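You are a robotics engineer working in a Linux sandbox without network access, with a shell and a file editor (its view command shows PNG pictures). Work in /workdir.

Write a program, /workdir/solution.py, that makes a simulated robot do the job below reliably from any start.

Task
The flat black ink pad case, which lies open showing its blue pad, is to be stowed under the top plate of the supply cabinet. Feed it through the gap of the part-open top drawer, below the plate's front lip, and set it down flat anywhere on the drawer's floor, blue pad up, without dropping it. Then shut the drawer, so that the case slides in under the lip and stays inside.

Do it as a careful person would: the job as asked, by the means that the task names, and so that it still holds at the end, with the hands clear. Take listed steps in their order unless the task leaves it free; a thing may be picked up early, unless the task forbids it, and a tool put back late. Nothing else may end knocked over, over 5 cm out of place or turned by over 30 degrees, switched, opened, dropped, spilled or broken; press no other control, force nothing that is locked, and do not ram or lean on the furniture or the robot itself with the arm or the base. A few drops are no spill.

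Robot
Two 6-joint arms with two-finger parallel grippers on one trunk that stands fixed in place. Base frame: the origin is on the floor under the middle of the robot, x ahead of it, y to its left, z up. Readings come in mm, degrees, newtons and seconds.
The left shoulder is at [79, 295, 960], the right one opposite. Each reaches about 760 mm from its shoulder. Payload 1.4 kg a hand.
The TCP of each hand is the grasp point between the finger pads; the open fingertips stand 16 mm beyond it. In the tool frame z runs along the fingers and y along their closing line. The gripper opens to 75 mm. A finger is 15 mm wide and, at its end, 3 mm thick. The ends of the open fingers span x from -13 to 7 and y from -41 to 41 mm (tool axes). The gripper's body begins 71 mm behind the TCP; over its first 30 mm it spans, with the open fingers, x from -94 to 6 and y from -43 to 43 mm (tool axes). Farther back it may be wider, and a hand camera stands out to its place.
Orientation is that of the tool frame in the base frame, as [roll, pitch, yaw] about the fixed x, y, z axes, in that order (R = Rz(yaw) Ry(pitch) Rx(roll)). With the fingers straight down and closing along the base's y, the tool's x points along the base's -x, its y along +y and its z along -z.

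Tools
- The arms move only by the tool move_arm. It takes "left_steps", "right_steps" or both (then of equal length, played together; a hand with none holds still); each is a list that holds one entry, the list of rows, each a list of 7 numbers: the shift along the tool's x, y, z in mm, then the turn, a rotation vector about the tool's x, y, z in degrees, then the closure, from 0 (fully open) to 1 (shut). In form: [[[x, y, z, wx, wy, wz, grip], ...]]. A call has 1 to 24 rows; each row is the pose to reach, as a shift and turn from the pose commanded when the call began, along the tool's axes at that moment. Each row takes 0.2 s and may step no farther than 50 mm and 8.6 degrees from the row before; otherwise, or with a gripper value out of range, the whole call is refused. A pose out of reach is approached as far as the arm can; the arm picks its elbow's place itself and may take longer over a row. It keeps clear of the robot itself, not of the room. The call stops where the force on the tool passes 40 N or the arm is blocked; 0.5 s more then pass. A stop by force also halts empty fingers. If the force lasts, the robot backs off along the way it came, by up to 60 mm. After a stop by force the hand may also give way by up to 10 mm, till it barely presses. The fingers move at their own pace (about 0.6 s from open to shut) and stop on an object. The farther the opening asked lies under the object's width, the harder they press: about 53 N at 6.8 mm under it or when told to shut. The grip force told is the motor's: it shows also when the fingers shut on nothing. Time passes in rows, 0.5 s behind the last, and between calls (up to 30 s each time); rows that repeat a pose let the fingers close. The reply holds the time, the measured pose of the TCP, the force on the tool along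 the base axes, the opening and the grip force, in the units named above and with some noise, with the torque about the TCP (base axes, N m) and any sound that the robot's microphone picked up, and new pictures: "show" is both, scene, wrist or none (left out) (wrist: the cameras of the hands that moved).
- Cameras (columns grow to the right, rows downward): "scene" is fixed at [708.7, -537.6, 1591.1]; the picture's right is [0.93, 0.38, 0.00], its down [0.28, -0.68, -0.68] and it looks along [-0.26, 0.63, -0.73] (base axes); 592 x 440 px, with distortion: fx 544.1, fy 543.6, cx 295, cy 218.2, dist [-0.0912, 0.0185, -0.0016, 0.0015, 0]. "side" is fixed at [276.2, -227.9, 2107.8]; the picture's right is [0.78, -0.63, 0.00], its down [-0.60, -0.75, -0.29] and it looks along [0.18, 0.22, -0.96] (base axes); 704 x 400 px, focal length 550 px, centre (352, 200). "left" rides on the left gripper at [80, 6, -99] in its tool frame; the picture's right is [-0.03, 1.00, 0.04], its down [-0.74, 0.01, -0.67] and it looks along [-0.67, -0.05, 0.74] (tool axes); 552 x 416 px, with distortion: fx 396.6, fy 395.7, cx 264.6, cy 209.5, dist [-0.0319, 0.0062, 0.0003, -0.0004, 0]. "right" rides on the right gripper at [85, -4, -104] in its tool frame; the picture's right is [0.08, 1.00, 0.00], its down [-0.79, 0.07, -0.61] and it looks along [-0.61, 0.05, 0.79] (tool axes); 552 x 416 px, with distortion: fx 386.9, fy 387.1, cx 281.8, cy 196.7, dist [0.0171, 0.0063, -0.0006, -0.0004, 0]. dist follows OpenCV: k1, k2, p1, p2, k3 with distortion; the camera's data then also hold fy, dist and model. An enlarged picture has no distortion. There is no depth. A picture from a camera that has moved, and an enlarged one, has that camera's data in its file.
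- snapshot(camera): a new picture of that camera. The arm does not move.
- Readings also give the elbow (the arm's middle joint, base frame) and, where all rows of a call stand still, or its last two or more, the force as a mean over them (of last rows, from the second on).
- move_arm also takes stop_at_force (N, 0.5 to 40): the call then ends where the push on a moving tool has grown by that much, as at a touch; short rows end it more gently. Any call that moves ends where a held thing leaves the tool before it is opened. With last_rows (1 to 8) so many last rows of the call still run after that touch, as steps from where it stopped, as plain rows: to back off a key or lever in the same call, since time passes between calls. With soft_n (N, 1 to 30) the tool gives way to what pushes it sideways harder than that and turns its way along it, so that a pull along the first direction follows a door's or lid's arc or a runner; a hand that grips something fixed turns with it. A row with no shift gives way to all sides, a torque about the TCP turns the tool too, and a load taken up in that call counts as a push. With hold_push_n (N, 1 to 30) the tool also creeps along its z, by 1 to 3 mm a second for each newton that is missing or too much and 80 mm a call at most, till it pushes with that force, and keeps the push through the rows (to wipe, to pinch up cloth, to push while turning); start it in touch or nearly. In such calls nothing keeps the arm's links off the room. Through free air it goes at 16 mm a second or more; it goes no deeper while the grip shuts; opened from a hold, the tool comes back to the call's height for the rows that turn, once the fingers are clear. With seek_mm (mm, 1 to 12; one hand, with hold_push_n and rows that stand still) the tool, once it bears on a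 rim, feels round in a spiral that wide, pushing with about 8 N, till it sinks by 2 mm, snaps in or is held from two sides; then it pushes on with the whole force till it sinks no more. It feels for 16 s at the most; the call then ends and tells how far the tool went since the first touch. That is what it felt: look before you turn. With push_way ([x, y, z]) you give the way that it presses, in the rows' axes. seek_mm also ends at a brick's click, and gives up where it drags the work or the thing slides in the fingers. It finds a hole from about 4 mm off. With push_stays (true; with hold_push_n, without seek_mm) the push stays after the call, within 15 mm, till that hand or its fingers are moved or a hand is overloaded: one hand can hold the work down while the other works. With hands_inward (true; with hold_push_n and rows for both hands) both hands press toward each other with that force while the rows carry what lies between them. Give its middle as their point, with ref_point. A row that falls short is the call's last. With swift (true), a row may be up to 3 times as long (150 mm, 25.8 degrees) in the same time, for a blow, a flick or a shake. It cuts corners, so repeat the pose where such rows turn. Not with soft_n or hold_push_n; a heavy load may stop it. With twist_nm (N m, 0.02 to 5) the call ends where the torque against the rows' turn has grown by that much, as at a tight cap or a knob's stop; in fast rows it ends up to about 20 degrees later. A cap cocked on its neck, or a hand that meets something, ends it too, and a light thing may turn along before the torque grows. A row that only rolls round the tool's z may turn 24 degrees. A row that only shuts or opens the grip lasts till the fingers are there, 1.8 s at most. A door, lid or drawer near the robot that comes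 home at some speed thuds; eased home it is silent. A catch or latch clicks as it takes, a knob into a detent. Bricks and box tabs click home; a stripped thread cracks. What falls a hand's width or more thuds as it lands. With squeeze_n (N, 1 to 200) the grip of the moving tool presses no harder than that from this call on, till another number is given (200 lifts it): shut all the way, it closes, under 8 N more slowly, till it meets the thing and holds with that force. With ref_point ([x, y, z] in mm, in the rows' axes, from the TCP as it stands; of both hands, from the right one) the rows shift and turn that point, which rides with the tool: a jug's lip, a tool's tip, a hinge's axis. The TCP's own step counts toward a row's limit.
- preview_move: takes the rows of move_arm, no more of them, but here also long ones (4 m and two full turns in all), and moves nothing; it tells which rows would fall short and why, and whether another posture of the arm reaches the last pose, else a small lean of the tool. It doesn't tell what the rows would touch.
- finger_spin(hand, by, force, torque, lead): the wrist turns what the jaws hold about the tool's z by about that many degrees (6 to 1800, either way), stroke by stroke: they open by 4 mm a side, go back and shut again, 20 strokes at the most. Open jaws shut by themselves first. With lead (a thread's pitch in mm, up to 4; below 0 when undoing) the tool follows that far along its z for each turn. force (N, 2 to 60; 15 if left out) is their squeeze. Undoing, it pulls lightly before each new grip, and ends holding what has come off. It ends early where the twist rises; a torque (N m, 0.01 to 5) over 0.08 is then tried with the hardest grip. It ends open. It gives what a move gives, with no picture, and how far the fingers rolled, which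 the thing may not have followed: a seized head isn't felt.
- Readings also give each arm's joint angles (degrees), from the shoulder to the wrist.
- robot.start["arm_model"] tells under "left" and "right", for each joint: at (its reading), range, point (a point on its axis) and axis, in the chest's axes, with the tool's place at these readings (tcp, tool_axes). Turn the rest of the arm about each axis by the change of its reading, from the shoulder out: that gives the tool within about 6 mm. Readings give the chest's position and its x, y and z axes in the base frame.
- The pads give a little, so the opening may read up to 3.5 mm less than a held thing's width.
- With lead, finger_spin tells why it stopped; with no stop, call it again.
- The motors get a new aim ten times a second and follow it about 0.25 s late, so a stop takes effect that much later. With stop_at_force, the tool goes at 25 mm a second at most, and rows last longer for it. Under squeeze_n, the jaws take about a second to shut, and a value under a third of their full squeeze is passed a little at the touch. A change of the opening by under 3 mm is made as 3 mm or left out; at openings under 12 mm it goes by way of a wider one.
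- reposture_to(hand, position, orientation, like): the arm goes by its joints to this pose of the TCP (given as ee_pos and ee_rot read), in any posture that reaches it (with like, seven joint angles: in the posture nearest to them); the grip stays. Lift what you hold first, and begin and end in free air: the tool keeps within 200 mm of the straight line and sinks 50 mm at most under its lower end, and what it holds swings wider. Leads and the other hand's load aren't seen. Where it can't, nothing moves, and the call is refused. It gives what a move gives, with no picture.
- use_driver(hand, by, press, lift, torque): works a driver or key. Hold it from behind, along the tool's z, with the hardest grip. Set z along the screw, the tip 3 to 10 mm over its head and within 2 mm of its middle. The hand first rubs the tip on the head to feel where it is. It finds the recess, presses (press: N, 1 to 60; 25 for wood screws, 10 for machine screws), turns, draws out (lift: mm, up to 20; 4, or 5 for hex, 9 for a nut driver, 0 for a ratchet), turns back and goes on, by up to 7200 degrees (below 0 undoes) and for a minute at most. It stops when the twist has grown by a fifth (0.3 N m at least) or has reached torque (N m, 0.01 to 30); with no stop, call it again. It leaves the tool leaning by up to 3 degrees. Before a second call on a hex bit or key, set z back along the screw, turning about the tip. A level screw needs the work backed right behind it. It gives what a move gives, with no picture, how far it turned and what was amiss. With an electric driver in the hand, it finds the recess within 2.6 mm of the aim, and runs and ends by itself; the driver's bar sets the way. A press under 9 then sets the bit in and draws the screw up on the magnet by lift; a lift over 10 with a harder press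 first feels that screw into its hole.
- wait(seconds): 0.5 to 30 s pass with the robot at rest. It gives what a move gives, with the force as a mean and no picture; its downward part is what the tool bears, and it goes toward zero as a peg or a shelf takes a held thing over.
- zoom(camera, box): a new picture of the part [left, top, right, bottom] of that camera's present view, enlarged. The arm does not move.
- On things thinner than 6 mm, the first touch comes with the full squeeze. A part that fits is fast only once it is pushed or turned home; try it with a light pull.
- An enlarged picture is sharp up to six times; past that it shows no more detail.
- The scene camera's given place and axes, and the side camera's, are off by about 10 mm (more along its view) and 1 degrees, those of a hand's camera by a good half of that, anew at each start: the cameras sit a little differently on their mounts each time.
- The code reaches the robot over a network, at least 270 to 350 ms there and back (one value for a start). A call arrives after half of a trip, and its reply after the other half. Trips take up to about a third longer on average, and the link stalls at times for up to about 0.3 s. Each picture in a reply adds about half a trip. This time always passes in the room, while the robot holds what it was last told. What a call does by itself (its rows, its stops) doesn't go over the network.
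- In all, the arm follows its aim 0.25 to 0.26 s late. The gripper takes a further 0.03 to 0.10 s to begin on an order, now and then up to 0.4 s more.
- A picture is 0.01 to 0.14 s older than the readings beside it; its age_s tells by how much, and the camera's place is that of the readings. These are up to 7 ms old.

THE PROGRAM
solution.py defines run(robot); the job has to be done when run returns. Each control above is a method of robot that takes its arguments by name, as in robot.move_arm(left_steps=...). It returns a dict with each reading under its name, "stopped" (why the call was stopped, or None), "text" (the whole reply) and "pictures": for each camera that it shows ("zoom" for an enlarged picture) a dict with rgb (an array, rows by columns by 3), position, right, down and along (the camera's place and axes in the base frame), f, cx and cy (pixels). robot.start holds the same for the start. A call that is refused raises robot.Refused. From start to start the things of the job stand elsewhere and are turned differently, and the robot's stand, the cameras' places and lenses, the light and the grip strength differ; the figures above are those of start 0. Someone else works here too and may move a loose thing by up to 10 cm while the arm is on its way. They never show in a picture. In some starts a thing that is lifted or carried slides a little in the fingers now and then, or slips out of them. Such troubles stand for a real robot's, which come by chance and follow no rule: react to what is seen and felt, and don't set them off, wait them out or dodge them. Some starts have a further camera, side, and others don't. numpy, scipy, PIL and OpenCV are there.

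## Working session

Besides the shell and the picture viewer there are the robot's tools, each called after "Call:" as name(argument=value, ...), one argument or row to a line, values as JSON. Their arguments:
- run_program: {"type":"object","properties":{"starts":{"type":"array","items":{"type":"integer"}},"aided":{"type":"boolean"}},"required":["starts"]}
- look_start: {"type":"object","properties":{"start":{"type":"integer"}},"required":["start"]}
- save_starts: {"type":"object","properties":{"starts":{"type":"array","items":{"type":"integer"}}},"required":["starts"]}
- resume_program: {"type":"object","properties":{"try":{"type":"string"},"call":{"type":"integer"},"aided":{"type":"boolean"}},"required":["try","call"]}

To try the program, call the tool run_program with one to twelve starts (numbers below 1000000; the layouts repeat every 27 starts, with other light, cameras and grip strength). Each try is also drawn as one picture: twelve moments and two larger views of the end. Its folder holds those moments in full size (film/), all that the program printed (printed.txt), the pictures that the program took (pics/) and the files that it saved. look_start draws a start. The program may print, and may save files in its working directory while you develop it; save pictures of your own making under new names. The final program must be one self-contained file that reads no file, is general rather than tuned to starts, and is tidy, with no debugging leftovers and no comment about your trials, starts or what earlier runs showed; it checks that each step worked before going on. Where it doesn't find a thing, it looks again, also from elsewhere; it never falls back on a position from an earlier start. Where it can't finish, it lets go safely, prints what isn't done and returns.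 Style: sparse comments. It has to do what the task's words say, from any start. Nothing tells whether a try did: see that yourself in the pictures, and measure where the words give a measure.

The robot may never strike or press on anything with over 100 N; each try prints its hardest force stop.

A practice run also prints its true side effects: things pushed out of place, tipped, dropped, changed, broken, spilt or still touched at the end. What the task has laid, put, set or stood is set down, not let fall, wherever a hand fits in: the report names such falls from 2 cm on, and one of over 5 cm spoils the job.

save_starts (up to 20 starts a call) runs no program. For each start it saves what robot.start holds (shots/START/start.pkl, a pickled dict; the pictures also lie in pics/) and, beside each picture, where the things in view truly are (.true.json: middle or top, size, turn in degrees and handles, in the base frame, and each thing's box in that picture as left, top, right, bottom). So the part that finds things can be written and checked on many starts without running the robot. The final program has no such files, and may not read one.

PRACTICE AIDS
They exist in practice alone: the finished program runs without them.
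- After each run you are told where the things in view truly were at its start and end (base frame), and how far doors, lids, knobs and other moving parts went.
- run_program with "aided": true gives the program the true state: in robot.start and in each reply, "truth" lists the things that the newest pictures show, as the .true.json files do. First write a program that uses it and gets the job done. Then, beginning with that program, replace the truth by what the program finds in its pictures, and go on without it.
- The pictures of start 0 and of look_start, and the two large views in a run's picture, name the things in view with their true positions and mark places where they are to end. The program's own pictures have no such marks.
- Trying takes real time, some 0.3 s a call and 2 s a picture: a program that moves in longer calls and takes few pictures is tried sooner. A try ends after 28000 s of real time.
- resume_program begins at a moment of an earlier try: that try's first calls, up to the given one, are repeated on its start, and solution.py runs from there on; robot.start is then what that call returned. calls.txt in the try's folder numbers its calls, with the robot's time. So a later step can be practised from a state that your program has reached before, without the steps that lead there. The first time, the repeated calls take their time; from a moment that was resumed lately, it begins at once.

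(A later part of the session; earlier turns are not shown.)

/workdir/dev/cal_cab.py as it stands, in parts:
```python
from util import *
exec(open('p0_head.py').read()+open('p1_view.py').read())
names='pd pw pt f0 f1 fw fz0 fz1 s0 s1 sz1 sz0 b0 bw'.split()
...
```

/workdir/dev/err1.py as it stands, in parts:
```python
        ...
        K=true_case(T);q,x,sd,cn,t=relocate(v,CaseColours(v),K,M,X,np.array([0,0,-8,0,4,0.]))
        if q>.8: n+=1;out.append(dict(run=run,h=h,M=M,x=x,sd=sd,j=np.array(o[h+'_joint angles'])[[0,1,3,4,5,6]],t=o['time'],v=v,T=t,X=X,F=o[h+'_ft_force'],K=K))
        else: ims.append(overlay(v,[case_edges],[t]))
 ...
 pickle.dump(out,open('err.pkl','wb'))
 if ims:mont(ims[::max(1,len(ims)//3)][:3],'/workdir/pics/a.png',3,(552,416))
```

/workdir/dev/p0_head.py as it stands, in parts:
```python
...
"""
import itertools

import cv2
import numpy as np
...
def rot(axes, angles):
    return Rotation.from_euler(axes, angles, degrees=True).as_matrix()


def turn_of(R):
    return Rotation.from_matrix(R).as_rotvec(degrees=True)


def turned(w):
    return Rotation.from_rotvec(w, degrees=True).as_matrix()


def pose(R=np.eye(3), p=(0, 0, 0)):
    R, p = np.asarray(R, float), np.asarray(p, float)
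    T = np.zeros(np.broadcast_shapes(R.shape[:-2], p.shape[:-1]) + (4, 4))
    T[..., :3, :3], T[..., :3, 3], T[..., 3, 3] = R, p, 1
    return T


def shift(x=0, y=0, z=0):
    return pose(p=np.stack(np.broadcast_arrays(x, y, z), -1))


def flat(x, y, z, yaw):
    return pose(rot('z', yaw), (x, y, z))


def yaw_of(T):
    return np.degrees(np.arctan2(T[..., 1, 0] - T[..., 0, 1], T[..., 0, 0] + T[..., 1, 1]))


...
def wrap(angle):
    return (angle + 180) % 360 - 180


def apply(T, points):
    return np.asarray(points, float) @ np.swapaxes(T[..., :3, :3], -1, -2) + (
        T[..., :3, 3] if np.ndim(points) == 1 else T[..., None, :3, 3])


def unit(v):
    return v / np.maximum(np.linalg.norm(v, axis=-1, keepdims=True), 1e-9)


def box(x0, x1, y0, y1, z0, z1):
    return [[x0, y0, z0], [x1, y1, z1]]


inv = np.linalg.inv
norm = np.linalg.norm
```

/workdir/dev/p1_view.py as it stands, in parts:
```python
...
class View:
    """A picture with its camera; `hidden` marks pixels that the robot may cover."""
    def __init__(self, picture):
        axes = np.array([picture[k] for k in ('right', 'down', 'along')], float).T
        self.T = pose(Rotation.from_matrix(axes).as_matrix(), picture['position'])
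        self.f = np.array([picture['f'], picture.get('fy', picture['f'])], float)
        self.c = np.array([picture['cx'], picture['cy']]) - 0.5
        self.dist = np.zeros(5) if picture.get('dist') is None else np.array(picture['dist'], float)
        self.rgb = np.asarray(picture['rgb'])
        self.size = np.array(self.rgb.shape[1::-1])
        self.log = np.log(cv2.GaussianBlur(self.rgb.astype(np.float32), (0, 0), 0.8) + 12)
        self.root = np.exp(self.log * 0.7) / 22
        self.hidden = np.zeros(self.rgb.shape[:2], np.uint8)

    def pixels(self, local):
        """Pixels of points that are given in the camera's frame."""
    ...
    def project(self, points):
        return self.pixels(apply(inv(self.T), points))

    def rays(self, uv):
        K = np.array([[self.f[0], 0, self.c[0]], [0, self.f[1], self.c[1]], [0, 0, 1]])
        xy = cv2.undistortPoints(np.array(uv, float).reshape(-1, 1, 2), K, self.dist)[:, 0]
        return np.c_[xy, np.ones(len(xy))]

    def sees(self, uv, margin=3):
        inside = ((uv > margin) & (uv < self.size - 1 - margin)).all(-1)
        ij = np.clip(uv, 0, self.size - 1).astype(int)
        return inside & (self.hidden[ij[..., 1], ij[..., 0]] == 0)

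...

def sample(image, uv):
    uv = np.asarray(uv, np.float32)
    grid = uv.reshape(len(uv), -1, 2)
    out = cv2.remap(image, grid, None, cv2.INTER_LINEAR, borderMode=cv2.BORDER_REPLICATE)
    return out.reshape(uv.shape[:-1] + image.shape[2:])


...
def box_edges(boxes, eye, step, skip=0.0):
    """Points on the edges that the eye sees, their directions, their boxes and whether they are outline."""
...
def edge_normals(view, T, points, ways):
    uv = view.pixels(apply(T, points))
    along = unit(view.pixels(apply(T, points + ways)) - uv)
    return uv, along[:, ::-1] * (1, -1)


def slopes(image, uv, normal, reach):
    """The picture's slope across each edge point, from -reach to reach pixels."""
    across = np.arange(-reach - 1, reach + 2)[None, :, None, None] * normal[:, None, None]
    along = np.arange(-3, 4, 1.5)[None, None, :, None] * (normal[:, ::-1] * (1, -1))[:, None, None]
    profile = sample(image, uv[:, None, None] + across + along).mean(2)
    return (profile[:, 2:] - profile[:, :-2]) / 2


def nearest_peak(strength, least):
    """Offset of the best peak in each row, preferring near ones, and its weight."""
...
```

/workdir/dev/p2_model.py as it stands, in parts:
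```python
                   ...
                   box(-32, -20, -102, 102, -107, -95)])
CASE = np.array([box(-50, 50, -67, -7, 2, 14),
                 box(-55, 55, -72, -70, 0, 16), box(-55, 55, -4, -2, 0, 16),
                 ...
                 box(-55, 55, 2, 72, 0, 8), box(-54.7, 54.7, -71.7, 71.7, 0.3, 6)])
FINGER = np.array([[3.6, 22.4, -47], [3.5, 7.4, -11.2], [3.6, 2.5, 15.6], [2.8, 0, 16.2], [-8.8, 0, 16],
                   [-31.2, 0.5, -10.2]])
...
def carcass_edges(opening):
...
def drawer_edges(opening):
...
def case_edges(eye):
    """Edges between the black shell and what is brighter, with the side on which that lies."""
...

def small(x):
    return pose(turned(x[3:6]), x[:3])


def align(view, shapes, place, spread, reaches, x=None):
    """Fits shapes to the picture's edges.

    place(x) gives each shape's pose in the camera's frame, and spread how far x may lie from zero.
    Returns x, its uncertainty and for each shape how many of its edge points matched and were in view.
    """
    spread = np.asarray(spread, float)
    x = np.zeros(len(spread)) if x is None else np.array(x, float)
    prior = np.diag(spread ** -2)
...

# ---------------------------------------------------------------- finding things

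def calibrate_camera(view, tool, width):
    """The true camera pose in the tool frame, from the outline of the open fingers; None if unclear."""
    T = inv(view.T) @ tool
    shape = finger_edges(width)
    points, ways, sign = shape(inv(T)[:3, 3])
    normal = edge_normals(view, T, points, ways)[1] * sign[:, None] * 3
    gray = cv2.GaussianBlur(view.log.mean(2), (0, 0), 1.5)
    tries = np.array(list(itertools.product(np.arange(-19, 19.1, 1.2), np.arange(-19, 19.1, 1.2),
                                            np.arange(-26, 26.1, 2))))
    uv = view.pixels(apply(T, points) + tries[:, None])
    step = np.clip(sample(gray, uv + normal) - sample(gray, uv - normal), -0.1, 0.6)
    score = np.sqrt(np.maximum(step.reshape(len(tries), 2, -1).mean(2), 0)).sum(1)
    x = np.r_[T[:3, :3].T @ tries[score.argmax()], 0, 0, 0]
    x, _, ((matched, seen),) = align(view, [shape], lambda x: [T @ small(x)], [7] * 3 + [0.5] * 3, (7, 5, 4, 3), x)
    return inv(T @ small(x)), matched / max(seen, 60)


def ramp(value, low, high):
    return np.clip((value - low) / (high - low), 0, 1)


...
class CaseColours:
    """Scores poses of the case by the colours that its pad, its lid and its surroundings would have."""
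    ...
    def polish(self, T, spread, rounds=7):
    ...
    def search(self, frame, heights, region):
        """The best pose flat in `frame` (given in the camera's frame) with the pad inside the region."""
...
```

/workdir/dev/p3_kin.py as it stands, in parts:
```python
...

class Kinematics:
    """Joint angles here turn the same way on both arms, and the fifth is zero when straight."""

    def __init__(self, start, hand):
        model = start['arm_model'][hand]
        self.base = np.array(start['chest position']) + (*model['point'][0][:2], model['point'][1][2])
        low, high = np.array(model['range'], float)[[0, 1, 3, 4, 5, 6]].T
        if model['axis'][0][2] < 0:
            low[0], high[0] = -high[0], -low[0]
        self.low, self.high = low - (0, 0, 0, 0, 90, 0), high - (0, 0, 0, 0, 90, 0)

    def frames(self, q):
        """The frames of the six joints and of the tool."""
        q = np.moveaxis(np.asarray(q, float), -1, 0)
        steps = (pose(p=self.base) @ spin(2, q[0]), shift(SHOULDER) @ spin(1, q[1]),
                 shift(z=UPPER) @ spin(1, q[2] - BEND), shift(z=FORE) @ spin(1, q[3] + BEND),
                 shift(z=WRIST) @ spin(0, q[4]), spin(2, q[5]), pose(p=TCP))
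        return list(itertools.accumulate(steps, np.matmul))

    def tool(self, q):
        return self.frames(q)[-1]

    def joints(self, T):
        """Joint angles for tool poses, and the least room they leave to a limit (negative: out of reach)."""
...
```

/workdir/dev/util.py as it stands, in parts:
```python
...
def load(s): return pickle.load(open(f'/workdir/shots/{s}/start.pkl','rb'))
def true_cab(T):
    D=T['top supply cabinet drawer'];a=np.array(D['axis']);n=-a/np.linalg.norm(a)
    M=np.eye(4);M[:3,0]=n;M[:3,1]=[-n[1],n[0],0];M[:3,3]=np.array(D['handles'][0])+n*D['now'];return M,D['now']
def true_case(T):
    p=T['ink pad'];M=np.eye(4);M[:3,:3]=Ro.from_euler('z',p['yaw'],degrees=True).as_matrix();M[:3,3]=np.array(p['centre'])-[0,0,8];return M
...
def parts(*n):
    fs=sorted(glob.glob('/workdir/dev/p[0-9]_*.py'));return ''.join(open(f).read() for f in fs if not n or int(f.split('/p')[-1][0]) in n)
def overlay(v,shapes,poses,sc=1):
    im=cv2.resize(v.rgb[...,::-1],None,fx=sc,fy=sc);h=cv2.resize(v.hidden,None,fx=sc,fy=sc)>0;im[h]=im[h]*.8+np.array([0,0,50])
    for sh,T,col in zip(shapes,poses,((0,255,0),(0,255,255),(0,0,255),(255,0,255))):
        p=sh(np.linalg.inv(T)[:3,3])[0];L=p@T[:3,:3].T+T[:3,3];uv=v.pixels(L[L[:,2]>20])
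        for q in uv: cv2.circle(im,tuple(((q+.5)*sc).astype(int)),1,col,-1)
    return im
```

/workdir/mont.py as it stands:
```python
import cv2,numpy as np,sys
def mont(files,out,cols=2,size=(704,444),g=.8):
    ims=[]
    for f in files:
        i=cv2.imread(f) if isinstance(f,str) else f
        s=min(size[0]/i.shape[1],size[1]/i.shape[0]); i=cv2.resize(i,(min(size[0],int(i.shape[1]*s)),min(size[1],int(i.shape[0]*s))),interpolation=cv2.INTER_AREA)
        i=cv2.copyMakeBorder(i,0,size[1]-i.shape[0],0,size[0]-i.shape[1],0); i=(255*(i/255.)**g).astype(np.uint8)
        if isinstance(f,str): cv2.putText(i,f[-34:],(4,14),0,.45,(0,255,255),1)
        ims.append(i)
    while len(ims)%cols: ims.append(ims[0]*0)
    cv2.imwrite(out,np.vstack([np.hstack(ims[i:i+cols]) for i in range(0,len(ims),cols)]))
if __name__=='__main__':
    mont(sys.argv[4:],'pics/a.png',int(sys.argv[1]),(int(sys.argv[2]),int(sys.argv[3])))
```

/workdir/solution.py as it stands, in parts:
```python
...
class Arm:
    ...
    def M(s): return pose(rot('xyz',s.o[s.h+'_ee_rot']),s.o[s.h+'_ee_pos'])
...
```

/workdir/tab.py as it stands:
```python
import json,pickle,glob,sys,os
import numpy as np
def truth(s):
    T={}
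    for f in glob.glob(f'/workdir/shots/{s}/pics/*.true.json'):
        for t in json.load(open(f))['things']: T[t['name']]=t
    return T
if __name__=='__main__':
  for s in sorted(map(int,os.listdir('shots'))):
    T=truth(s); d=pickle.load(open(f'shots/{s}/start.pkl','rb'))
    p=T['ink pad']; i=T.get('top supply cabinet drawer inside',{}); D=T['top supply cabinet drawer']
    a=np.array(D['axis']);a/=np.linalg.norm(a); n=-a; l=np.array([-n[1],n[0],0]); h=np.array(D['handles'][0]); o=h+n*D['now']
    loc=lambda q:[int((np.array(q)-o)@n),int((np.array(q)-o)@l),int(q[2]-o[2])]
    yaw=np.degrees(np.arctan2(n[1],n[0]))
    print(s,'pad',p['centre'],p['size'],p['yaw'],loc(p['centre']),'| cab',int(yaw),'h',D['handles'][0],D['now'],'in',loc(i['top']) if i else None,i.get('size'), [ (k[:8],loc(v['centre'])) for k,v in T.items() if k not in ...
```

```bash
cd /workdir/dev; sed -i "s/t=o\['time'\],/t=o['time'],v=v,T=t,X=X,/" err1.py; python3 err1.py $(cd ../runs; ls -d 014*)
cat > cal_case.py <<'E'
from util import *
exec(parts(0,1,2,3))
names='hx by0 by1 bh wall px py0 py1 ph lx ly0 ly1 lh z0 lz0'.split()
P0=np.array([55,-72,-2,16,2,50,-67,-7,14,55,2,72,8,0,0.])
def boxes(P):
    hx,by0,by1,bh,wall,px,py0,py1,ph,lx,ly0,ly1,lh,z0,lz0=P
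    return np.array([box(-px,px,py0,py1,2,ph),box(-hx,hx,by0,by0+wall,z0,bh),box(-hx,hx,by1-wall,by1,z0,bh),box(-hx,-hx+wall,by0,by1,z0,bh),box(hx-wall,hx,by0,by1,z0,bh),box(-lx,lx,ly0,ly1,lz0,lh),box(-hx+.5,hx-.5,by0+.5,ly1-.5,2,6)])
data=[[d['v'],d['T']] for d in pickle.load(open('err.pkl','rb'))]
P=P0.copy()
for it,reach in enumerate([8,7,6,5,4,4,3,3,3,3]):
    pw=np.ones(len(P))/4;pw[0]=1e6;A=np.diag(pw);B=(P0-P)*pw;rs=[];CASE=boxes(P)
    for D in data:
        v,T=D;eye=inv(T)[:3,3];p,w,sg=case_edges(eye);pa,_,ka,_=box_edges(CASE,eye,3,4);k=ka[norm(p[:,None]-pa,axis=2).argmin(1)]
        uv,n=edge_normals(v,T,p,w)
        r,wt=nearest_peak(sg[:,None]*slopes(v.root@np.float32([.2,.3,.5]),uv,n,reach)/3,.008);wt=wt*v.sees(uv)/(1+(r/(reach/3))**2)**2;rs+=list(abs(r[wt>0]))
        J=np.array([((v.pixels(apply(T@small(e*.01),p))-uv)*n).sum(1)/.01 for e in np.eye(6)]).T
        t=(p-CASE[k,0])/(CASE[k,1]-CASE[k,0]);K=[]
        for e in np.eye(len(P)):
            b2=boxes(P+e*.1);K.append(((v.pixels(apply(T,b2[k,0]+t*(b2[k,1]-b2[k,0])))-uv)*n).sum(1)/.1)
        K=np.array(K).T;H=J.T@(J*wt[:,None])+np.eye(6)*.01;gr=J.T@(wt*r);C=J.T@(K*wt[:,None])
        A+=K.T@(K*wt[:,None])-C.T@np.linalg.solve(H,C);B+=K.T@(wt*r)-C.T@np.linalg.solve(H,gr);D[1]=T@small(np.linalg.solve(H,gr))
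    P=P+np.linalg.solve(A,B)
    if it%3==0:print(np.median(rs).round(3),dict(zip(names,P.round(1).tolist())))
E
python3 cal_case.py
```

```text
014_start16 right 16 16
014_start22 left 15 16
014_start4 left 15 16
014_start8 left 16 16
0.251 {'hx': 55.0, 'by0': -72.3, 'by1': -1.7, 'bh': 15.6, 'wall': 2.4, 'px': 50.3, 'py0': -67.2, 'py1': -6.5, 'ph': 13.8, 'lx': 55.4, 'ly0': 1.8, 'ly1': 72.1, 'lh': 8.0, 'z0': -0.4, 'lz0': 0.0}
0.231 {'hx': 55.0, 'by0': -72.7, 'by1': -1.5, 'bh': 15.6, 'wall': 2.8, 'px': 50.4, 'py0': -67.6, 'py1': -6.5, 'ph': 13.8, 'lx': 55.6, 'ly0': 2.2, 'ly1': 72.3, 'lh': 8.0, 'z0': -0.2, 'lz0': 0.4}
0.204 {'hx': 55.0, 'by0': -72.9, 'by1': -1.4, 'bh': 15.6, 'wall': 2.8, 'px': 50.4, 'py0': -67.7, 'py1': -6.6, 'ph': 13.8, 'lx': 55.6, 'ly0': 2.1, 'ly1': 72.5, 'lh': 8.0, 'z0': -0.1, 'lz0': 0.5}
0.189 {'hx': 55.0, 'by0': -72.9, 'by1': -1.3, 'bh': 15.6, 'wall': 2.9, 'px': 50.4, 'py0': -67.8, 'py1': -6.6, 'ph': 13.8, 'lx': 55.6, 'ly0': 2.0, 'ly1': 72.6, 'lh': 8.0, 'z0': -0.1, 'lz0': 0.6}
```

```bash
cd /workdir/dev; python3 - <<'E'
s=open('p2_model.py').read()
a=s.index('CASE = np');b=s.index('FINGER = ')
s=s[:a]+'''CASE = np.array([box(-50, 50, -67.1, -6.6, 2, 13.7),
                 box(-54.6, 54.6, -72.1, -69.4, 0, 15.5), box(-54.6, 54.6, -4.2, -1.5, 0, 15.5),
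                 box(-54.6, -51.9, -72.1, -1.5, 0, 15.5), box(51.9, 54.6, -72.1, -1.5, 0, 15.5),
                 box(-55, 55, 2, 71.9, 0.5, 7.9), box(-54.2, 54.2, -71.5, 71.5, 1, 6)])
'''+s[b:]
open('p2_model.py','w').write(s)
E
python3 err1.py $(cd ../runs; ls -d 014* 012*) >/dev/null
cat > err2.py <<'E'
from util import *
exec(parts(0,1,2,3))
from scipy.optimize import least_squares
D=pickle.load(open('err.pkl','rb'))
def torques(k,q):
    F=k.frames(q);ms=[(1,(0,0,132),1.2),(2,(20,0,125),.9),(3,(20,0,50),.46),(4,(0,0,20),.35),(5,(0,0,80),.6)];ax=[2,1,1,1,0,2];t=np.zeros(6)
    for l,c,m in ms:
        for j in range(l+1): t[j]+=np.cross(apply(F[l],c)-F[j][:3,3],[0,0,-9.81e-3*m])@F[j][:3,ax[j]]
    return t
np.set_printoptions(precision=2)
for run in sorted({d['run'] for d in D}):
    S=[d for d in D if d['run']==run and d['sd'][:3].max()<1.2];k=Kinematics(load(0),S[0]['h'])
    q=np.array([k.joints(d['M'])[0] for d in S]);Tt=np.array([pose(turned(d['x'][3:])@d['M'][:3,:3],d['M'][:3,3]+d['x'][:3]) for d in S]);tau=np.array([torques(k,a) for a in q])
    print(run,len(S),'raw sd',np.array([d['x'] for d in S]).std(0),'tau',tau.mean(0),tau.std(0))
    for name,dq,n in(('off',lambda p:p[:6],6),('off+c',lambda p:p[:6]+tau*np.r_[0,p[6:10],0],10),('off+c+bl',lambda p:p[:6]+tau*np.r_[0,p[6:10],0]+np.tanh(tau/.03)*np.r_[0,0,0,p[10:12],0],12)):
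        def res(p):
            T=k.tool(q+dq(p));return np.c_[T[:,:3,3]-Tt[:,:3,3],3*turn_of(T[:,:3,:3]@Tt[:,:3,:3].transpose(0,2,1))]
        r=least_squares(lambda p:np.r_[res(p).ravel(),p*.2],np.zeros(n),loss='soft_l1');print('  ',name,r.x,np.median(abs(res(r.x)),0)*1.5/[1,1,1,3,3,3])
E
python3 err2.py
```

```text
012_start30 5 raw sd [5.01 2.3  2.27 0.33 0.91 0.37] tau [0.   9.81 5.34 0.8  0.01 0.  ] [0.   1.21 0.19 0.23 0.08 0.  ]
   off [ 1.04  4.07 -5.41  7.26  0.79  1.6 ] [2.61 2.65 1.59 0.53 0.48 0.27]
   off+c [ 1.06  6.2  -4.44  7.22  0.83  1.71 -0.22 -0.14 -0.2   5.16] [2.18 0.47 0.38 0.2  0.39 0.14]
   off+c+bl [ 1.07  6.14 -4.6   3.61  0.8   1.7  -0.21 -0.1  -0.18  0.26  3.61  0.42] [1.99 0.3  0.36 0.34 0.43 0.17]
012_start32 4 raw sd [0.63 0.43 0.91 0.04 0.26 0.06] tau [ 0.   10.58  4.59  0.17  0.01 -0.  ] [0.   0.05 0.01 0.06 0.   0.  ]
   off [ 0.61 -0.56  1.65  0.87  0.78  0.52] [0.97 0.57 0.8  0.04 0.38 0.06]
   off+c [ 0.61 -0.61  0.1   0.78  0.78  0.52  0.    0.36  0.18  0.01] [0.9  0.6  0.79 0.04 0.39 0.06]
   off+c+bl [ 0.61 -0.61  0.09  0.4   0.72  0.52  0.    0.36  0.16  0.01  0.39  0.18] [0.91 0.59 0.79 0.04 0.39 0.06]
014_start16 3 raw sd [0.76 3.05 1.18 0.5  0.1  0.12] tau [ 0.    8.74  5.1   0.53 -0.01 -0.  ] [0.   0.59 0.05 0.05 0.2  0.  ]
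   off [ 0.46 -1.09  1.57  0.46  0.33  0.68] [0.53 3.43 0.65 0.33 0.09 0.13]
   off+c [ 0.37 -0.78 -0.2   0.84  0.37  0.57 -0.03  0.34 -0.71  1.5 ] [0.51 4.61 0.56 0.79 0.15 0.18]
   off+c+bl [ 0.37 -0.81 -0.21  0.4   0.41  0.58 -0.03  0.34 -0.57  0.59  0.4   0.25] [0.45 4.04 0.52 0.83 0.14 0.25]
014_start22 5 raw sd [2.53 2.56 1.05 0.48 1.13 0.59] tau [0.   8.53 5.15 0.61 0.07 0.  ] [0.   0.99 0.17 0.13 0.15 0.  ]
   off [-1.2  -1.78  2.46 -1.41 -1.28  2.65] [2.52 1.22 0.75 0.4  0.57 0.75]
   off+c [-1.26 -2.36  0.13  0.42 -1.5   2.45  0.04  0.54 -3.7   1.21] [1.32 1.3  0.84 0.53 0.6  0.63]
   off+c+bl [-1.26 -2.36  0.1   0.21 -1.5   2.45  0.04  0.55 -3.71  1.08  0.21  0.03] [1.3  1.4  0.84 0.51 0.6  0.63]
014_start4 2 raw sd [0.89 3.99 1.31 0.95 0.31 0.7 ] tau [ 0.    9.13  5.16  0.61 -0.15 -0.  ] [0.   0.98 0.22 0.18 0.03 0.  ]
   off [-1.06 -1.68  1.08 -0.92 -2.82 -1.68] [0.31 5.68 1.75 0.8  0.25 1.42]
   off+c [-1.01 -3.12  0.61 -0.87 -2.4  -1.64  0.15  0.11 -0.15  1.58] [0.17 5.9  0.12 0.8  0.02 1.36]
   off+c+bl [-1.02 -3.12  0.66 -0.44 -1.22 -1.65  0.15  0.1  -0.14  1.42 -0.44  1.23] [0.16 5.88 0.12 0.8  0.02 1.37]
014_start8 4 raw sd [0.73 1.28 1.07 0.16 0.1  0.12] tau [ 0.    9.89  5.26  0.74 -0.1  -0.  ] [0.   0.83 0.1  0.05 0.02 0.  ]
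   off [ 0.29 -0.06  0.77  0.81  0.18  2.21] [0.93 1.25 1.11 0.1  0.17 0.11]
   off+c [ 0.29 -0.95 -1.88  1.31  0.21  2.2   0.08  0.53 -0.77  0.21] [0.69 1.27 0.72 0.1  0.06 0.11]
   off+c+bl [ 0.29 -0.95 -1.99  0.69  0.05  2.2   0.08  0.54 -0.87  0.23  0.69 -0.16] [0.71 1.27 0.72 0.1  0.06 0.11]
```

```bash
cd /workdir/dev; sed -i "s/ and d\['sd'\]\[:3\].max()<1.2/ and d['sd'][3:].max()<.9/; s/for run in sorted({d\['run'\] for d in D}):/for run in sorted({d['run'] for d in D})[2:]:/; s/,'tau',tau.mean(0),tau.std(0))/,np.array([d['x'] for d in S]).mean(0))/" err2.py; python3 err2.py
```

```text
014_start16 16 raw sd [1.63 3.61 1.38 0.47 0.35 0.34] [-5.44  5.59 -1.02 -0.05  0.66 -0.51]
   off [ 0.73 -0.93  1.36  0.38  0.71  1.03] [2.35 2.75 0.96 0.43 0.35 0.28]
   off+c [ 0.73 -1.16  3.32 -0.08  0.9   1.01  0.02 -0.37  0.75  1.88] [2.15 2.22 0.43 0.41 0.34 0.19]
   off+c+bl [ 0.74 -1.15  3.28 -0.03  0.88  1.02  0.02 -0.36  0.72  2.29 -0.03 -0.11] [2.32 2.24 0.46 0.4  0.36 0.22]
014_start22 15 raw sd [3.03 3.96 2.52 0.56 1.09 0.58] [-3.05 -0.85  1.65  2.22 -1.62 -2.5 ]
   off [-0.76 -2.02  2.92 -1.95 -1.12  2.83] [4.13 4.8  1.8  0.66 0.82 0.42]
   off+c [-0.79 -2.07  1.29 -0.48 -1.14  2.79  0.    0.34 -2.42  1.34] [3.21 4.87 1.29 0.6  0.62 0.55]
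   off+c+bl [-0.81 -2.04  1.24 -0.24 -1.08  2.75 -0.    0.35 -2.46  2.72 -0.24 -0.29] [3.15 4.31 1.27 0.63 0.64 0.64]
014_start4 16 raw sd [2.95 4.56 3.29 0.63 1.1  0.74] [-0.21  1.58  8.06  1.14 -1.14  0.65]
   off [-0.4  -1.53  0.57 -0.66 -1.59 -0.59] [2.35 5.86 2.86 0.36 0.72 0.59]
   off+c [-0.4  -3.18  0.42 -1.37 -1.44 -0.57  0.21  0.02  1.35  1.73] [1.25 4.49 2.21 0.46 0.68 0.66]
   off+c+bl [-0.4  -3.17  0.48 -0.69 -1.44 -0.58  0.21  0.    1.36  1.51 -0.69  0.04] [1.24 4.51 2.21 0.45 0.68 0.66]
014_start8 16 raw sd [2.24 3.78 1.72 0.9  0.51 0.46] [-3.26 -0.03 -4.98  1.9   1.25 -1.1 ]
   off [-0.31  0.64 -0.61  1.65 -0.65  1.7 ] [1.79 4.95 1.32 0.8  0.44 0.35]
   off+c [-0.33  0.75 -3.57  2.21 -0.66  1.71 -0.01  0.56 -0.75  0.66] [1.9  4.86 0.82 0.74 0.44 0.39]
   off+c+bl [-0.33  0.74 -3.63  1.11 -0.64  1.7  -0.01  0.57 -0.78  1.5   1.11 -0.13] [1.91 5.03 0.83 0.7  0.44 0.37]
```

```bash
cd /workdir/dev; python3 - <<'E'
s=open('p2_model.py').read()
a=s.index('def align(');b=s.index('# ---------------------------------------------------------------- finding things')
s=s[:a]+'''def edge_profiles(view, shapes, place, x, reach):
    """For all edge points in view: their shape, the edge strength across them, and how x moves them."""
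    nudged = [place(x + 0.01 * e) for e in np.eye(len(x))]
    owner, strength, J = [np.zeros(0, int)], [np.zeros((0, 2 * reach + 1))], [np.zeros((0, len(x)))]
    for k, (shape, T) in enumerate(zip(shapes, place(x))):
        points, ways, sign = shape(inv(T)[:3, 3])
        uv, normal = edge_normals(view, T, points, ways)
        keep = view.sees(uv) & (apply(T, points)[:, 2] > 20)
        if keep.any():
            points, sign, uv, normal = points[keep], sign[keep, None], uv[keep], normal[keep]
            slope = slopes(view.shade, uv, normal, reach)
            seen = view.sees(uv[:, None] + np.arange(-reach, reach + 1)[:, None] * normal[:, None], 1)
            owner.append(np.full(len(uv), k))
            strength.append(np.where(sign == 0, np.abs(slope), sign * slope / 3) * seen)
            J.append(np.array([((view.pixels(apply(P[k], points)) - uv) * normal).sum(1) / 0.01 for P in nudged]).T)
    return np.concatenate(owner), np.vstack(strength), np.vstack(J)


def leap(view, shapes, place, x, cover, reach, seed):
    """A wide random search around x for the best match of edges."""
    _, strength, J = edge_profiles(view, shapes, place, x, reach)
    if len(J) < 8:
        return x
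    merit = np.sqrt(ramp(strength, FAINT, 8 * FAINT)) * (strength == ndimage.maximum_filter1d(strength, 5))
    merit = ndimage.grey_dilation(merit, size=(1, 3))
    root = np.linalg.cholesky(cover + 1e-9 * np.eye(len(x)))
    _, gains, axes = np.linalg.svd(J @ root, full_matrices=False)
    root = root @ axes[:max(1, (gains > np.sqrt(len(J))).sum())].T
    moves = (J @ root).astype(np.float32)
    random = np.random.default_rng(seed)
    best = np.zeros((1, root.shape[1]))
    for stride, blur in zip((1, 0.45, 0.25, 0.15, 0.08, 0.04), np.array([1, 0.7, 0.5, 0.3, 0.2, 0.1]) * reach / 5 + 2):
        slide = np.abs(np.arange(-int(blur), int(blur) + 1))[None] / blur
        soft = np.pad(ndimage.grey_dilation(merit, structure=-slide), ((0, 0), (1, 1)))
        tries = best[random.integers(len(best), size=2500)] + stride * random.normal(size=(2500, root.shape[1]))
        at = np.clip(tries.astype(np.float32) @ moves.T + reach + 1.5, 0, 2 * reach + 2).astype(int)
        score = soft[np.arange(len(J)), at].mean(1) - 0.006 * (tries ** 2).sum(1)
        best = tries[np.argsort(-score)[:40]]
    return x + root @ best[0]


def align(view, shapes, place, cover, reaches, x=None):
    """Fits shapes to the picture's edges.

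    place(x) gives each shape's pose in the camera's frame, and cover the covariance of x about zero.
    """
    x = np.zeros(len(cover)) if x is None else np.array(x, float)
    prior = inv(cover)
    for reach in reaches:
        owner, strength, J = edge_profiles(view, shapes, place, x, reach)
        offset, weight = nearest_peak(strength, FAINT)
        step = np.zeros(len(x))
        for scale in np.array([1, 0.6, 0.4, 0.3, 0.3]) * reach:
            w = weight / (1 + ((offset - J @ step) / scale) ** 2) ** 2 / (4 + reach)
            H = J.T @ (J * w[:, None]) + prior
            step = np.linalg.solve(H, J.T @ (w * offset) - prior @ x)
        x = x + step
    hit = (np.abs(offset - J @ step) < 1.5) & (weight > 0.4)
    return Fit(x, inv(H), np.bincount(owner[hit], minlength=len(shapes)),
               np.bincount(owner, minlength=len(shapes)), x @ prior @ x)


def search_edges(view, shapes, place, cover, reach, x=None, around=None, seeds=2):
    """The best of several fits: one from x itself and some from wide searches around it."""
    x = np.zeros(len(cover)) if x is None else x
    starts = [x] + [leap(view, shapes, place, x, cover if around is None else around, reach, k) for k in range(seeds)]
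    return max((align(view, shapes, place, cover, (9, 6, 4, 3), s) for s in starts), key=lambda fit: fit.merit)


'''+s[b:]
s=s.replace('''def small(x):
    return pose(turned(x[3:6]), x[:3])
''','''# ---------------------------------------------------------------- fitting shapes to edges

FAINT = 0.008           # the weakest slope that counts as an edge


@dataclass
class Fit:
    x: np.ndarray
    cover: np.ndarray
    matched: np.ndarray     # edge points of each shape
    seen: np.ndarray
    surprise: float

    @property
    def merit(self):
        return self.matched.sum() - 0.3 * self.seen.sum() - 0.7 * self.surprise

    def share(self, k, least):
        return self.matched[k].sum() / max(self.seen[k].sum(), least)


def small(x):
    return pose(turned(x[..., 3:6]), x[..., :3])


def spreads(*values):
    return np.diag(np.square(np.hstack(values), dtype=float))
''')
s=s.replace('''    x, _, ((matched, seen),) = align(view, [shape], lambda x: [T @ small(x)], [7] * 3 + [0.5] * 3, (7, 5, 4, 3), x)
    return inv(T @ small(x)), matched / max(seen, 60)''','''    fit = align(view, [shape], lambda x: [T @ small(x)], spreads([7] * 3, [0.5] * 3), (7, 5, 4, 3), x)
    return inv(T @ small(fit.x)), fit.share(0, 80)''').replace("from the outline of the open fingers; None if unclear.","from the outline of the open fingers, and how well it fits.")
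s+='''def cabinet_guesses(view, height):
    """Rough poses and openings, from the lines of plate and drawer in a top-down copy of the picture."""
    gray = view.log.mean(2)
    gx, gy = cv2.Scharr(gray, -1, 1, 0) / 32, cv2.Scharr(gray, -1, 0, 1) / 32
    xx, xy, yy = (cv2.GaussianBlur(m, (0, 0), 2) for m in (gx * gx, gx * gy, gy * gy))
    straight = np.hypot(xx - yy, 2 * xy) > 0.9 * (xx + yy)
    rows, columns = np.nonzero(straight & (np.hypot(gx, gy) > 0.03) & (view.hidden == 0))
    angle = 0.5 * np.arctan2(2 * xy, xx - yy)[rows, columns]
    uv = np.c_[columns, rows]
    across = np.cross(view.rays(uv), view.rays(uv + np.c_[-np.sin(angle), np.cos(angle)])) @ view.T[:3, :3].T
    votes = np.bincount(np.round(np.degrees(np.arctan2(across[:, 1], across[:, 0]))).astype(int) % 90,
                        np.abs(unit(across)[:, 2]), 90)
    votes = ndimage.gaussian_filter1d(votes, 1, mode='wrap')
    peaks = np.argsort(-votes * (votes == ndimage.maximum_filter1d(votes, 9, mode='wrap')))[:2]
    cell, guesses = 5, []
    ticks = np.arange(-1400, 1400, cell)
    plane = np.stack(np.broadcast_arrays(ticks[:, None], ticks, 0), -1)
    openings = np.arange(80, 300, cell)

    def line(edges, x, y):
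        return np.roll(edges, (-round(x / cell), -round(y / cell)), (0, 1))

    for yaw in (peaks[:, None] + np.arange(0, 360, 90)).ravel():
        def edges(z, axis, length):
            uv = view.project(apply(flat(0, 0, height + z, yaw), plane))
            slope = ramp(np.abs(np.gradient(sample(gray, uv), axis=axis)), 0.015, 0.1) * view.sees(uv)
            return ndimage.uniform_filter1d(ndimage.maximum_filter1d(slope, 3, axis), length // cell, 1 - axis)

        sides, panel, walls = edges(0, 1, 400), edges(-30, 0, 590), edges(-60, 1, 110)
        score = edges(0, 0, 610) + line(sides, 200, 307) + line(sides, 200, -307)
        score -= 0.5 * (line(sides, -200, 307) + line(sides, -200, -307))
        drawer = 0.5 * (line(panel, 11, 0) + line(panel, 29, 0) + line(walls, 85, 262) + line(walls, 85, -262))
        drawer = np.array([line(drawer, -o, 0) for o in openings])
        places = apply(flat(0, 0, 0, yaw), plane)
        score = (score + drawer.max(0)) * (places[..., 0] > 150) * (norm(places, axis=2) < 1200)
        score *= score == ndimage.maximum_filter(score, 9)
        for i, j in zip(*np.unravel_index(np.argsort(-score, axis=None)[:3], score.shape)):
            guesses.append((score[i, j], flat(*places[i, j, :2], height, yaw), openings[drawer[:, i, j].argmax()]))
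    return [g[1:] for g in sorted(guesses, key=lambda g: -g[0])[:6]]


def fit_cabinet(view, T, opening, slack=1.0, travel=12):
    """The cabinet's pose as this camera has it, the drawer's opening and the fit."""
    def place(x):
        local = inv(view.T) @ T @ small(x)
        return [local, local @ shift(-opening - x[6])]

    cover = spreads([18 * slack] * 3, np.array([0.7, 0.7, 1.2]) * slack, travel)
    fit = search_edges(view, [carcass_edges(opening), drawer_edges(opening)], place, cover, 30)
    return T @ small(fit.x), opening + fit.x[6], fit


def find_cabinet(view, height, others=()):
    found = [fit_cabinet(view, *guess) for guess in [*others, *cabinet_guesses(view, height)]]
    return fit_cabinet(view, *max(found, key=lambda f: f[2].merit)[:2], slack=0.7)


def find_case(view, cabinet, level):
    """The case lying flat at that level of the cabinet, and how well its edges fit."""
    colours, frame = CaseColours(view), inv(view.T) @ cabinet @ shift(z=level)
    T = colours.search(frame, [0], ((-40 if level == 0 else -300, -350), (600, 350)))
    if T is None:
        return None, 0
    T, score = colours.polish(T, np.array([5, 5, 1, 0.3, 0.3, 4]))
    fit = align(view, [case_edges], lambda x: [T @ small(x)], spreads(5, 5, 1, 0.3, 0.3, 4), (7, 5, 4, 3))
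    return inv(cabinet) @ view.T @ T @ small(fit.x), fit.share(0, 130) * (score > 0.45)


'''
open('p2_model.py','w').write(s)
s=open('p1_view.py').read()
s=s.replace("self.root = np.exp(self.log * 0.7) / 22","self.shade = np.exp(self.log * 0.7) @ np.float32([0.2, 0.3, 0.5]) / 22")
s=s.replace('''

def sample(''','''
    def hide_balls(self, centres, radii):
        local = apply(inv(self.T), centres)
        for (u, v), depth, radius in zip(self.pixels(local), local[:, 2], radii):
            if depth > radius:
                cv2.circle(self.hidden, (int(u), int(v)), int(radius * self.f[0] / depth), 1, -1)


def sample(''')
open('p1_view.py','w').write(s)
s=open('p0_head.py').read().replace("import itertools\n","import itertools\nfrom dataclasses import dataclass\n")
open('p0_head.py','w').write(s)
s=open('p3_kin.py').read()
s=s.replace('''high - (0, 0, 0, 0, 90, 0)
''','''high - (0, 0, 0, 0, 90, 0)
        self.camera = inv(reading(start, hand)) @ View(start['pictures'][hand]).T
''').replace('''class Kinematics''','''def reading(reply, hand):
    return pose(rot('xyz', reply[hand + '_ee_rot']), reply[hand + '_ee_pos'])


def string(a, b, n, radius):
    return np.c_[np.linspace(a, b, n), np.full(n, radius)]


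class Kinematics''')
s=s.rstrip()+'''

    def hand_balls(self, width):
        """Balls (x, y, z, radius) in the tool frame that stand for the hand; the first four are the fingertips."""
        side = [(3, 2, 16), (-9, 2, 16), (3.5, 7.5, -11), (-32, 7.5, -11), (4, 16, -31), (-54, 16, -31),
                (4, 23.5, -49), (-45, 23.5, -49), (-72, 20, -40), (-90, 23.5, -49)]
        fingers = [(x, (y + width / 2) * m, z, 0.5) for x, y, z in side for m in (1, -1)]
        wide = max(43, width / 2 + 24)
        body = [(x, y * m, z, 0.5) for x in (6, -44, -94) for y, z in ((wide, -64), (43, -82), (43, -101))
                for m in (1, -1)]
        lens = apply(self.camera, (0, 0, -12))
        return np.vstack([fingers, body, string((-44, 0, -112), (-44, 0, -190), 4, 34), [(-80, 0, -110, 16)],
                          string((5, 0, -112), lens, 6, 9)[:-1], [(*lens, 23)]])

    def balls(self, q, width):
        """Centres and radii of the balls for hand and arm."""
        F = self.frames(q)
        groups = ((F[6], self.hand_balls(width)),
                  (F[3], np.array([(-45, 0, 74, 36), (-72, 0, 74, 36), (-20, 0, 35, 38), (0, 0, 0, 42)])),
                  (F[2], string((0, 0, 0), (0, 0, 210), 6, 42)), (F[1], string((0, 0, 110), (0, 0, 215), 3, 44)))
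        return (np.concatenate([apply(T, g[:, :3]) for T, g in groups], -2),
                np.concatenate([g[:, 3] for _, g in groups]))


'''
open('p3_kin.py','w').write(s)
E
cat > t_cab.py <<'E'
import os;os.environ['OMP_NUM_THREADS']=os.environ['OPENBLAS_NUM_THREADS']='1'
from util import *
exec(parts(0,1,2,3))
import time,multiprocessing as mp
cv2.setNumThreads(1)
def one(a):
    s,c=a;d=load(s);v=View(d['pictures'][c]);t=time.time()
    for h in('left','right'):
        k=Kinematics(d,h);b,r=k.balls(k.joints(reading(d,h))[0],75);v.hide_balls(b,r+16)
    Tr=truth(s);M,o=true_cab(Tr);M=M@shift(26,0,101.3)
    T,op,f=find_cabinet(v,900);K,q=find_case(v,T,0);E=inv(M)@T;K0=inv(M)@true_case(Tr)
    ek=np.r_[(K-K0)[:3,3],wrap(yaw_of(K)-yaw_of(K0))] if K is not None else np.full(4,999.)
    return s,c,np.r_[E[:3,3],turn_of(E[:3,:3]),op-o],f.matched,f.seen,ek,q,time.time()-t,T,op
if __name__=='__main__':
    R=mp.Pool(2).map(one,[(s,c) for s in eval(sys.argv[1]) for c in('scene','side')]);pickle.dump(R,open('cab.pkl','wb'))
    for r in R:
        if abs(r[2][:3]).max()>40 or abs(r[2][3:6]).max()>2.5 or abs(r[2][6])>4 or abs(r[5]).max()>6 or r[6]<.6:print(*r[:6],round(r[6],2))
    print('time',np.mean([r[7] for r in R]),np.median(abs(np.array([r[2] for r in R])),0),np.median(np.array([r[5] for r in R]),0),np.percentile([r[3].sum()/r[4].sum()*100 for r in R],[0,5,50]),np.percentile([r[3].sum() for r in R],[0,5,50]))
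E
timeout 570 python3 t_cab.py "range(60)"
```

```text
2 scene [  5.5   3.8  -1.2  -0.2  -0.1  -0.6 -95.2] [194  85] [207 171] [-0.9  1.9  0.6  0.8] 0.99
3 side [-7.4 -4.5 -5.7 -0.3 -0.2 -0.4  0.2] [195 243] [203 245] [999. 999. 999. 999.] 0
5 side [-39.9   8.2   0.2   0.4  -0.1   0.4 -32.8] [100 182] [130 192] [-140.2 -315.3   -0.8  169.8] 0.0
8 scene [-20.7 -16.7   9.3  -0.8   0.5   0.9  -5. ] [201 192] [217 226] [-4.1  3.7  0.3  0.2] 0.75
8 side [ -4.7   0.1 -13.3  -0.5  -0.    0.2  -7.8] [243 293] [288 300] [ 9.  -2.1  0.4 -0.4] 1.0
9 scene [ -9.9 -25.1   2.1  -0.4   0.9  -1.1  -2.9] [190 222] [204 224] [-6.3  4.6 -0.5 -0.1] 0.86
15 scene [ 317.   309.8    3.4    0.     0.2  -90.5 -151. ] [166  51] [176  85] [  74.6 -311.5    0.9   90.5] 0.96
22 scene [  -7.7  -34.1    1.9   -0.5    0.7    0.5 -109.6] [195 112] [203 186] [-4.   6.1  0.3  0.1] 0.67
27 side [-11.5  -4.4 -12.1  -0.4   0.7   0.3  -6.9] [185 294] [210 297] [ 8.1 -1.9  0.4 -0.2] 0.99
29 scene [-14.    3.4 -10.    0.3  -0.1  -1.  -34.5] [121 165] [171 178] [38.9 -6.1  0.6  1.2] 1.0
30 scene [ -7.3  13.7 -21.8   0.6   1.   -0.4   1.4] [338 161] [350 171] [999. 999. 999. 999.] 0
31 scene [-26.5 -24.5   2.7  -0.4  -0.1  -1.3  -8.2] [170 132] [178 139] [-8.9  6.1 -0.2 -0.2] 0.65
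32 scene [ 2.7  4.6  4.   0.  -0.5  0.4 -1.2] [345 277] [383 294] [999. 999. 999. 999.] 0
32 side [ 0.9  6.7  9.2  0.3 -0.2  0.3 -2.5] [344 274] [422 294] [999. 999. 999. 999.] 0
37 scene [-17.2 -28.4  -1.7  -0.3  -0.5   1.2  -5.5] [133 118] [143 144] [-4.6 21.2  1.2  1.4] 0.86
38 side [-167.2   -7.3   -1.8    0.    -0.9   -0.1 -177.3] [190 232] [222 232] [177.    0.9   0.4  -0.2] 1.0
39 scene [-24.5 -14.    5.5   0.2   0.1  -0.5 127.8] [168 110] [171 243] [-3.5  2.8 -0.9  2.8] 0.72
39 side [-22.4  -0.8   4.8   0.4   1.1   0.1 140.6] [192 133] [226 265] [ 3.1  2.  -0.7  0.3] 0.98
40 side [-27.5   7.6  -9.1   0.5   0.    0.4 -29.8] [219 206] [372 225] [26.2  1.  -0.4 -0.3] 0.96
41 scene [-25.1  10.9   1.6   0.9  -0.3   0.3  -8.3] [212 206] [250 218] [-8.7 10.3  0.1  0. ] 0.68
43 side [-91.9  14.3   5.3   0.2  -0.1   0.3 -66.5] [104  99] [180 183] [ -6.2 -21.8  -0.7  40.1] 0.0
45 scene [-329.4  -12.9   10.     0.1   -0.  -179.8  -10.1] [49 93] [ 53 120] [999. 999. 999. 999.] 0
49 scene [-4.6 15.3  4.4  0.4  0.2  0.8  4.8] [206 206] [215 216] [ 0.7 -1.9  0.4  0. ] 0.95
50 side [-31.1 -12.    3.8  -0.4   1.1  -0.5  -6.3] [171 210] [226 236] [ 7.2  0.7 -0.6 -0.3] 1.0
54 side [-62.  -23.   21.7  -0.8  -0.3  -0.8  -7. ] [192 228] [204 251] [-8.2  6.3  0.3  0.4] 0.84
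55 scene [ 299.7  291.4   -3.5   -1.3    0.4  -90.3 -148. ] [280  76] [336 183] [ -55.  -467.8    0.4   90.4] 0.92
57 scene [  -3.4   -1.    15.3   -0.    -0.3    0.2 -131. ] [334 135] [391 266] [-1.3  2.2 -0.3  0.5] 1.0
59 scene [-265.5   37.7    1.4   -0.3   -0.   -42.6  -82.9] [93 62] [167 152] [60.5 98.5 -0.4 35.7] 0.73
59 side [-15.7  -5.5   5.4   0.2   0.4   0.4  -0.5] [427 316] [463 331] [-2.8 -6.6  0.5  4.9] 0.0
time 2.9123485306898753 [7.6 6.8 6.1 0.3 0.3 0.4 1.1] [-1.   0.9  0.3  0.3] [48.6 71.4 93.6] [142.  277.8 491. ]
```

```bash
cd /workdir/dev; cat > v_cab.py <<'E'
from util import *
exec(parts(0,1,2,3))
R={(r[0],r[1][:2]):r for r in pickle.load(open('cab.pkl','rb'))};ims=[]
for a in sys.argv[1:]:
    r=R[(int(a[:-2]),a[-2:])];d=load(r[0]);v=View(d['pictures'][r[1]])
    for h in('left','right'):
        k=Kinematics(d,h);b,rr=k.balls(k.joints(reading(d,h))[0],75);v.hide_balls(b,rr+16)
    L=inv(v.T)@r[8];im=overlay(v,[carcass_edges(r[9]),drawer_edges(r[9])],[L,L@shift(-r[9])]);cv2.putText(im,a,(5,20),0,.7,(0,255,255),2);ims.append(im)
mont(ims,'/workdir/pics/a.png',3,(540,380))
E
python3 v_cab.py 2sc 15sc 29sc 38si 45sc 55sc 59sc 43si 39sc
```

```text
(no output)
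```

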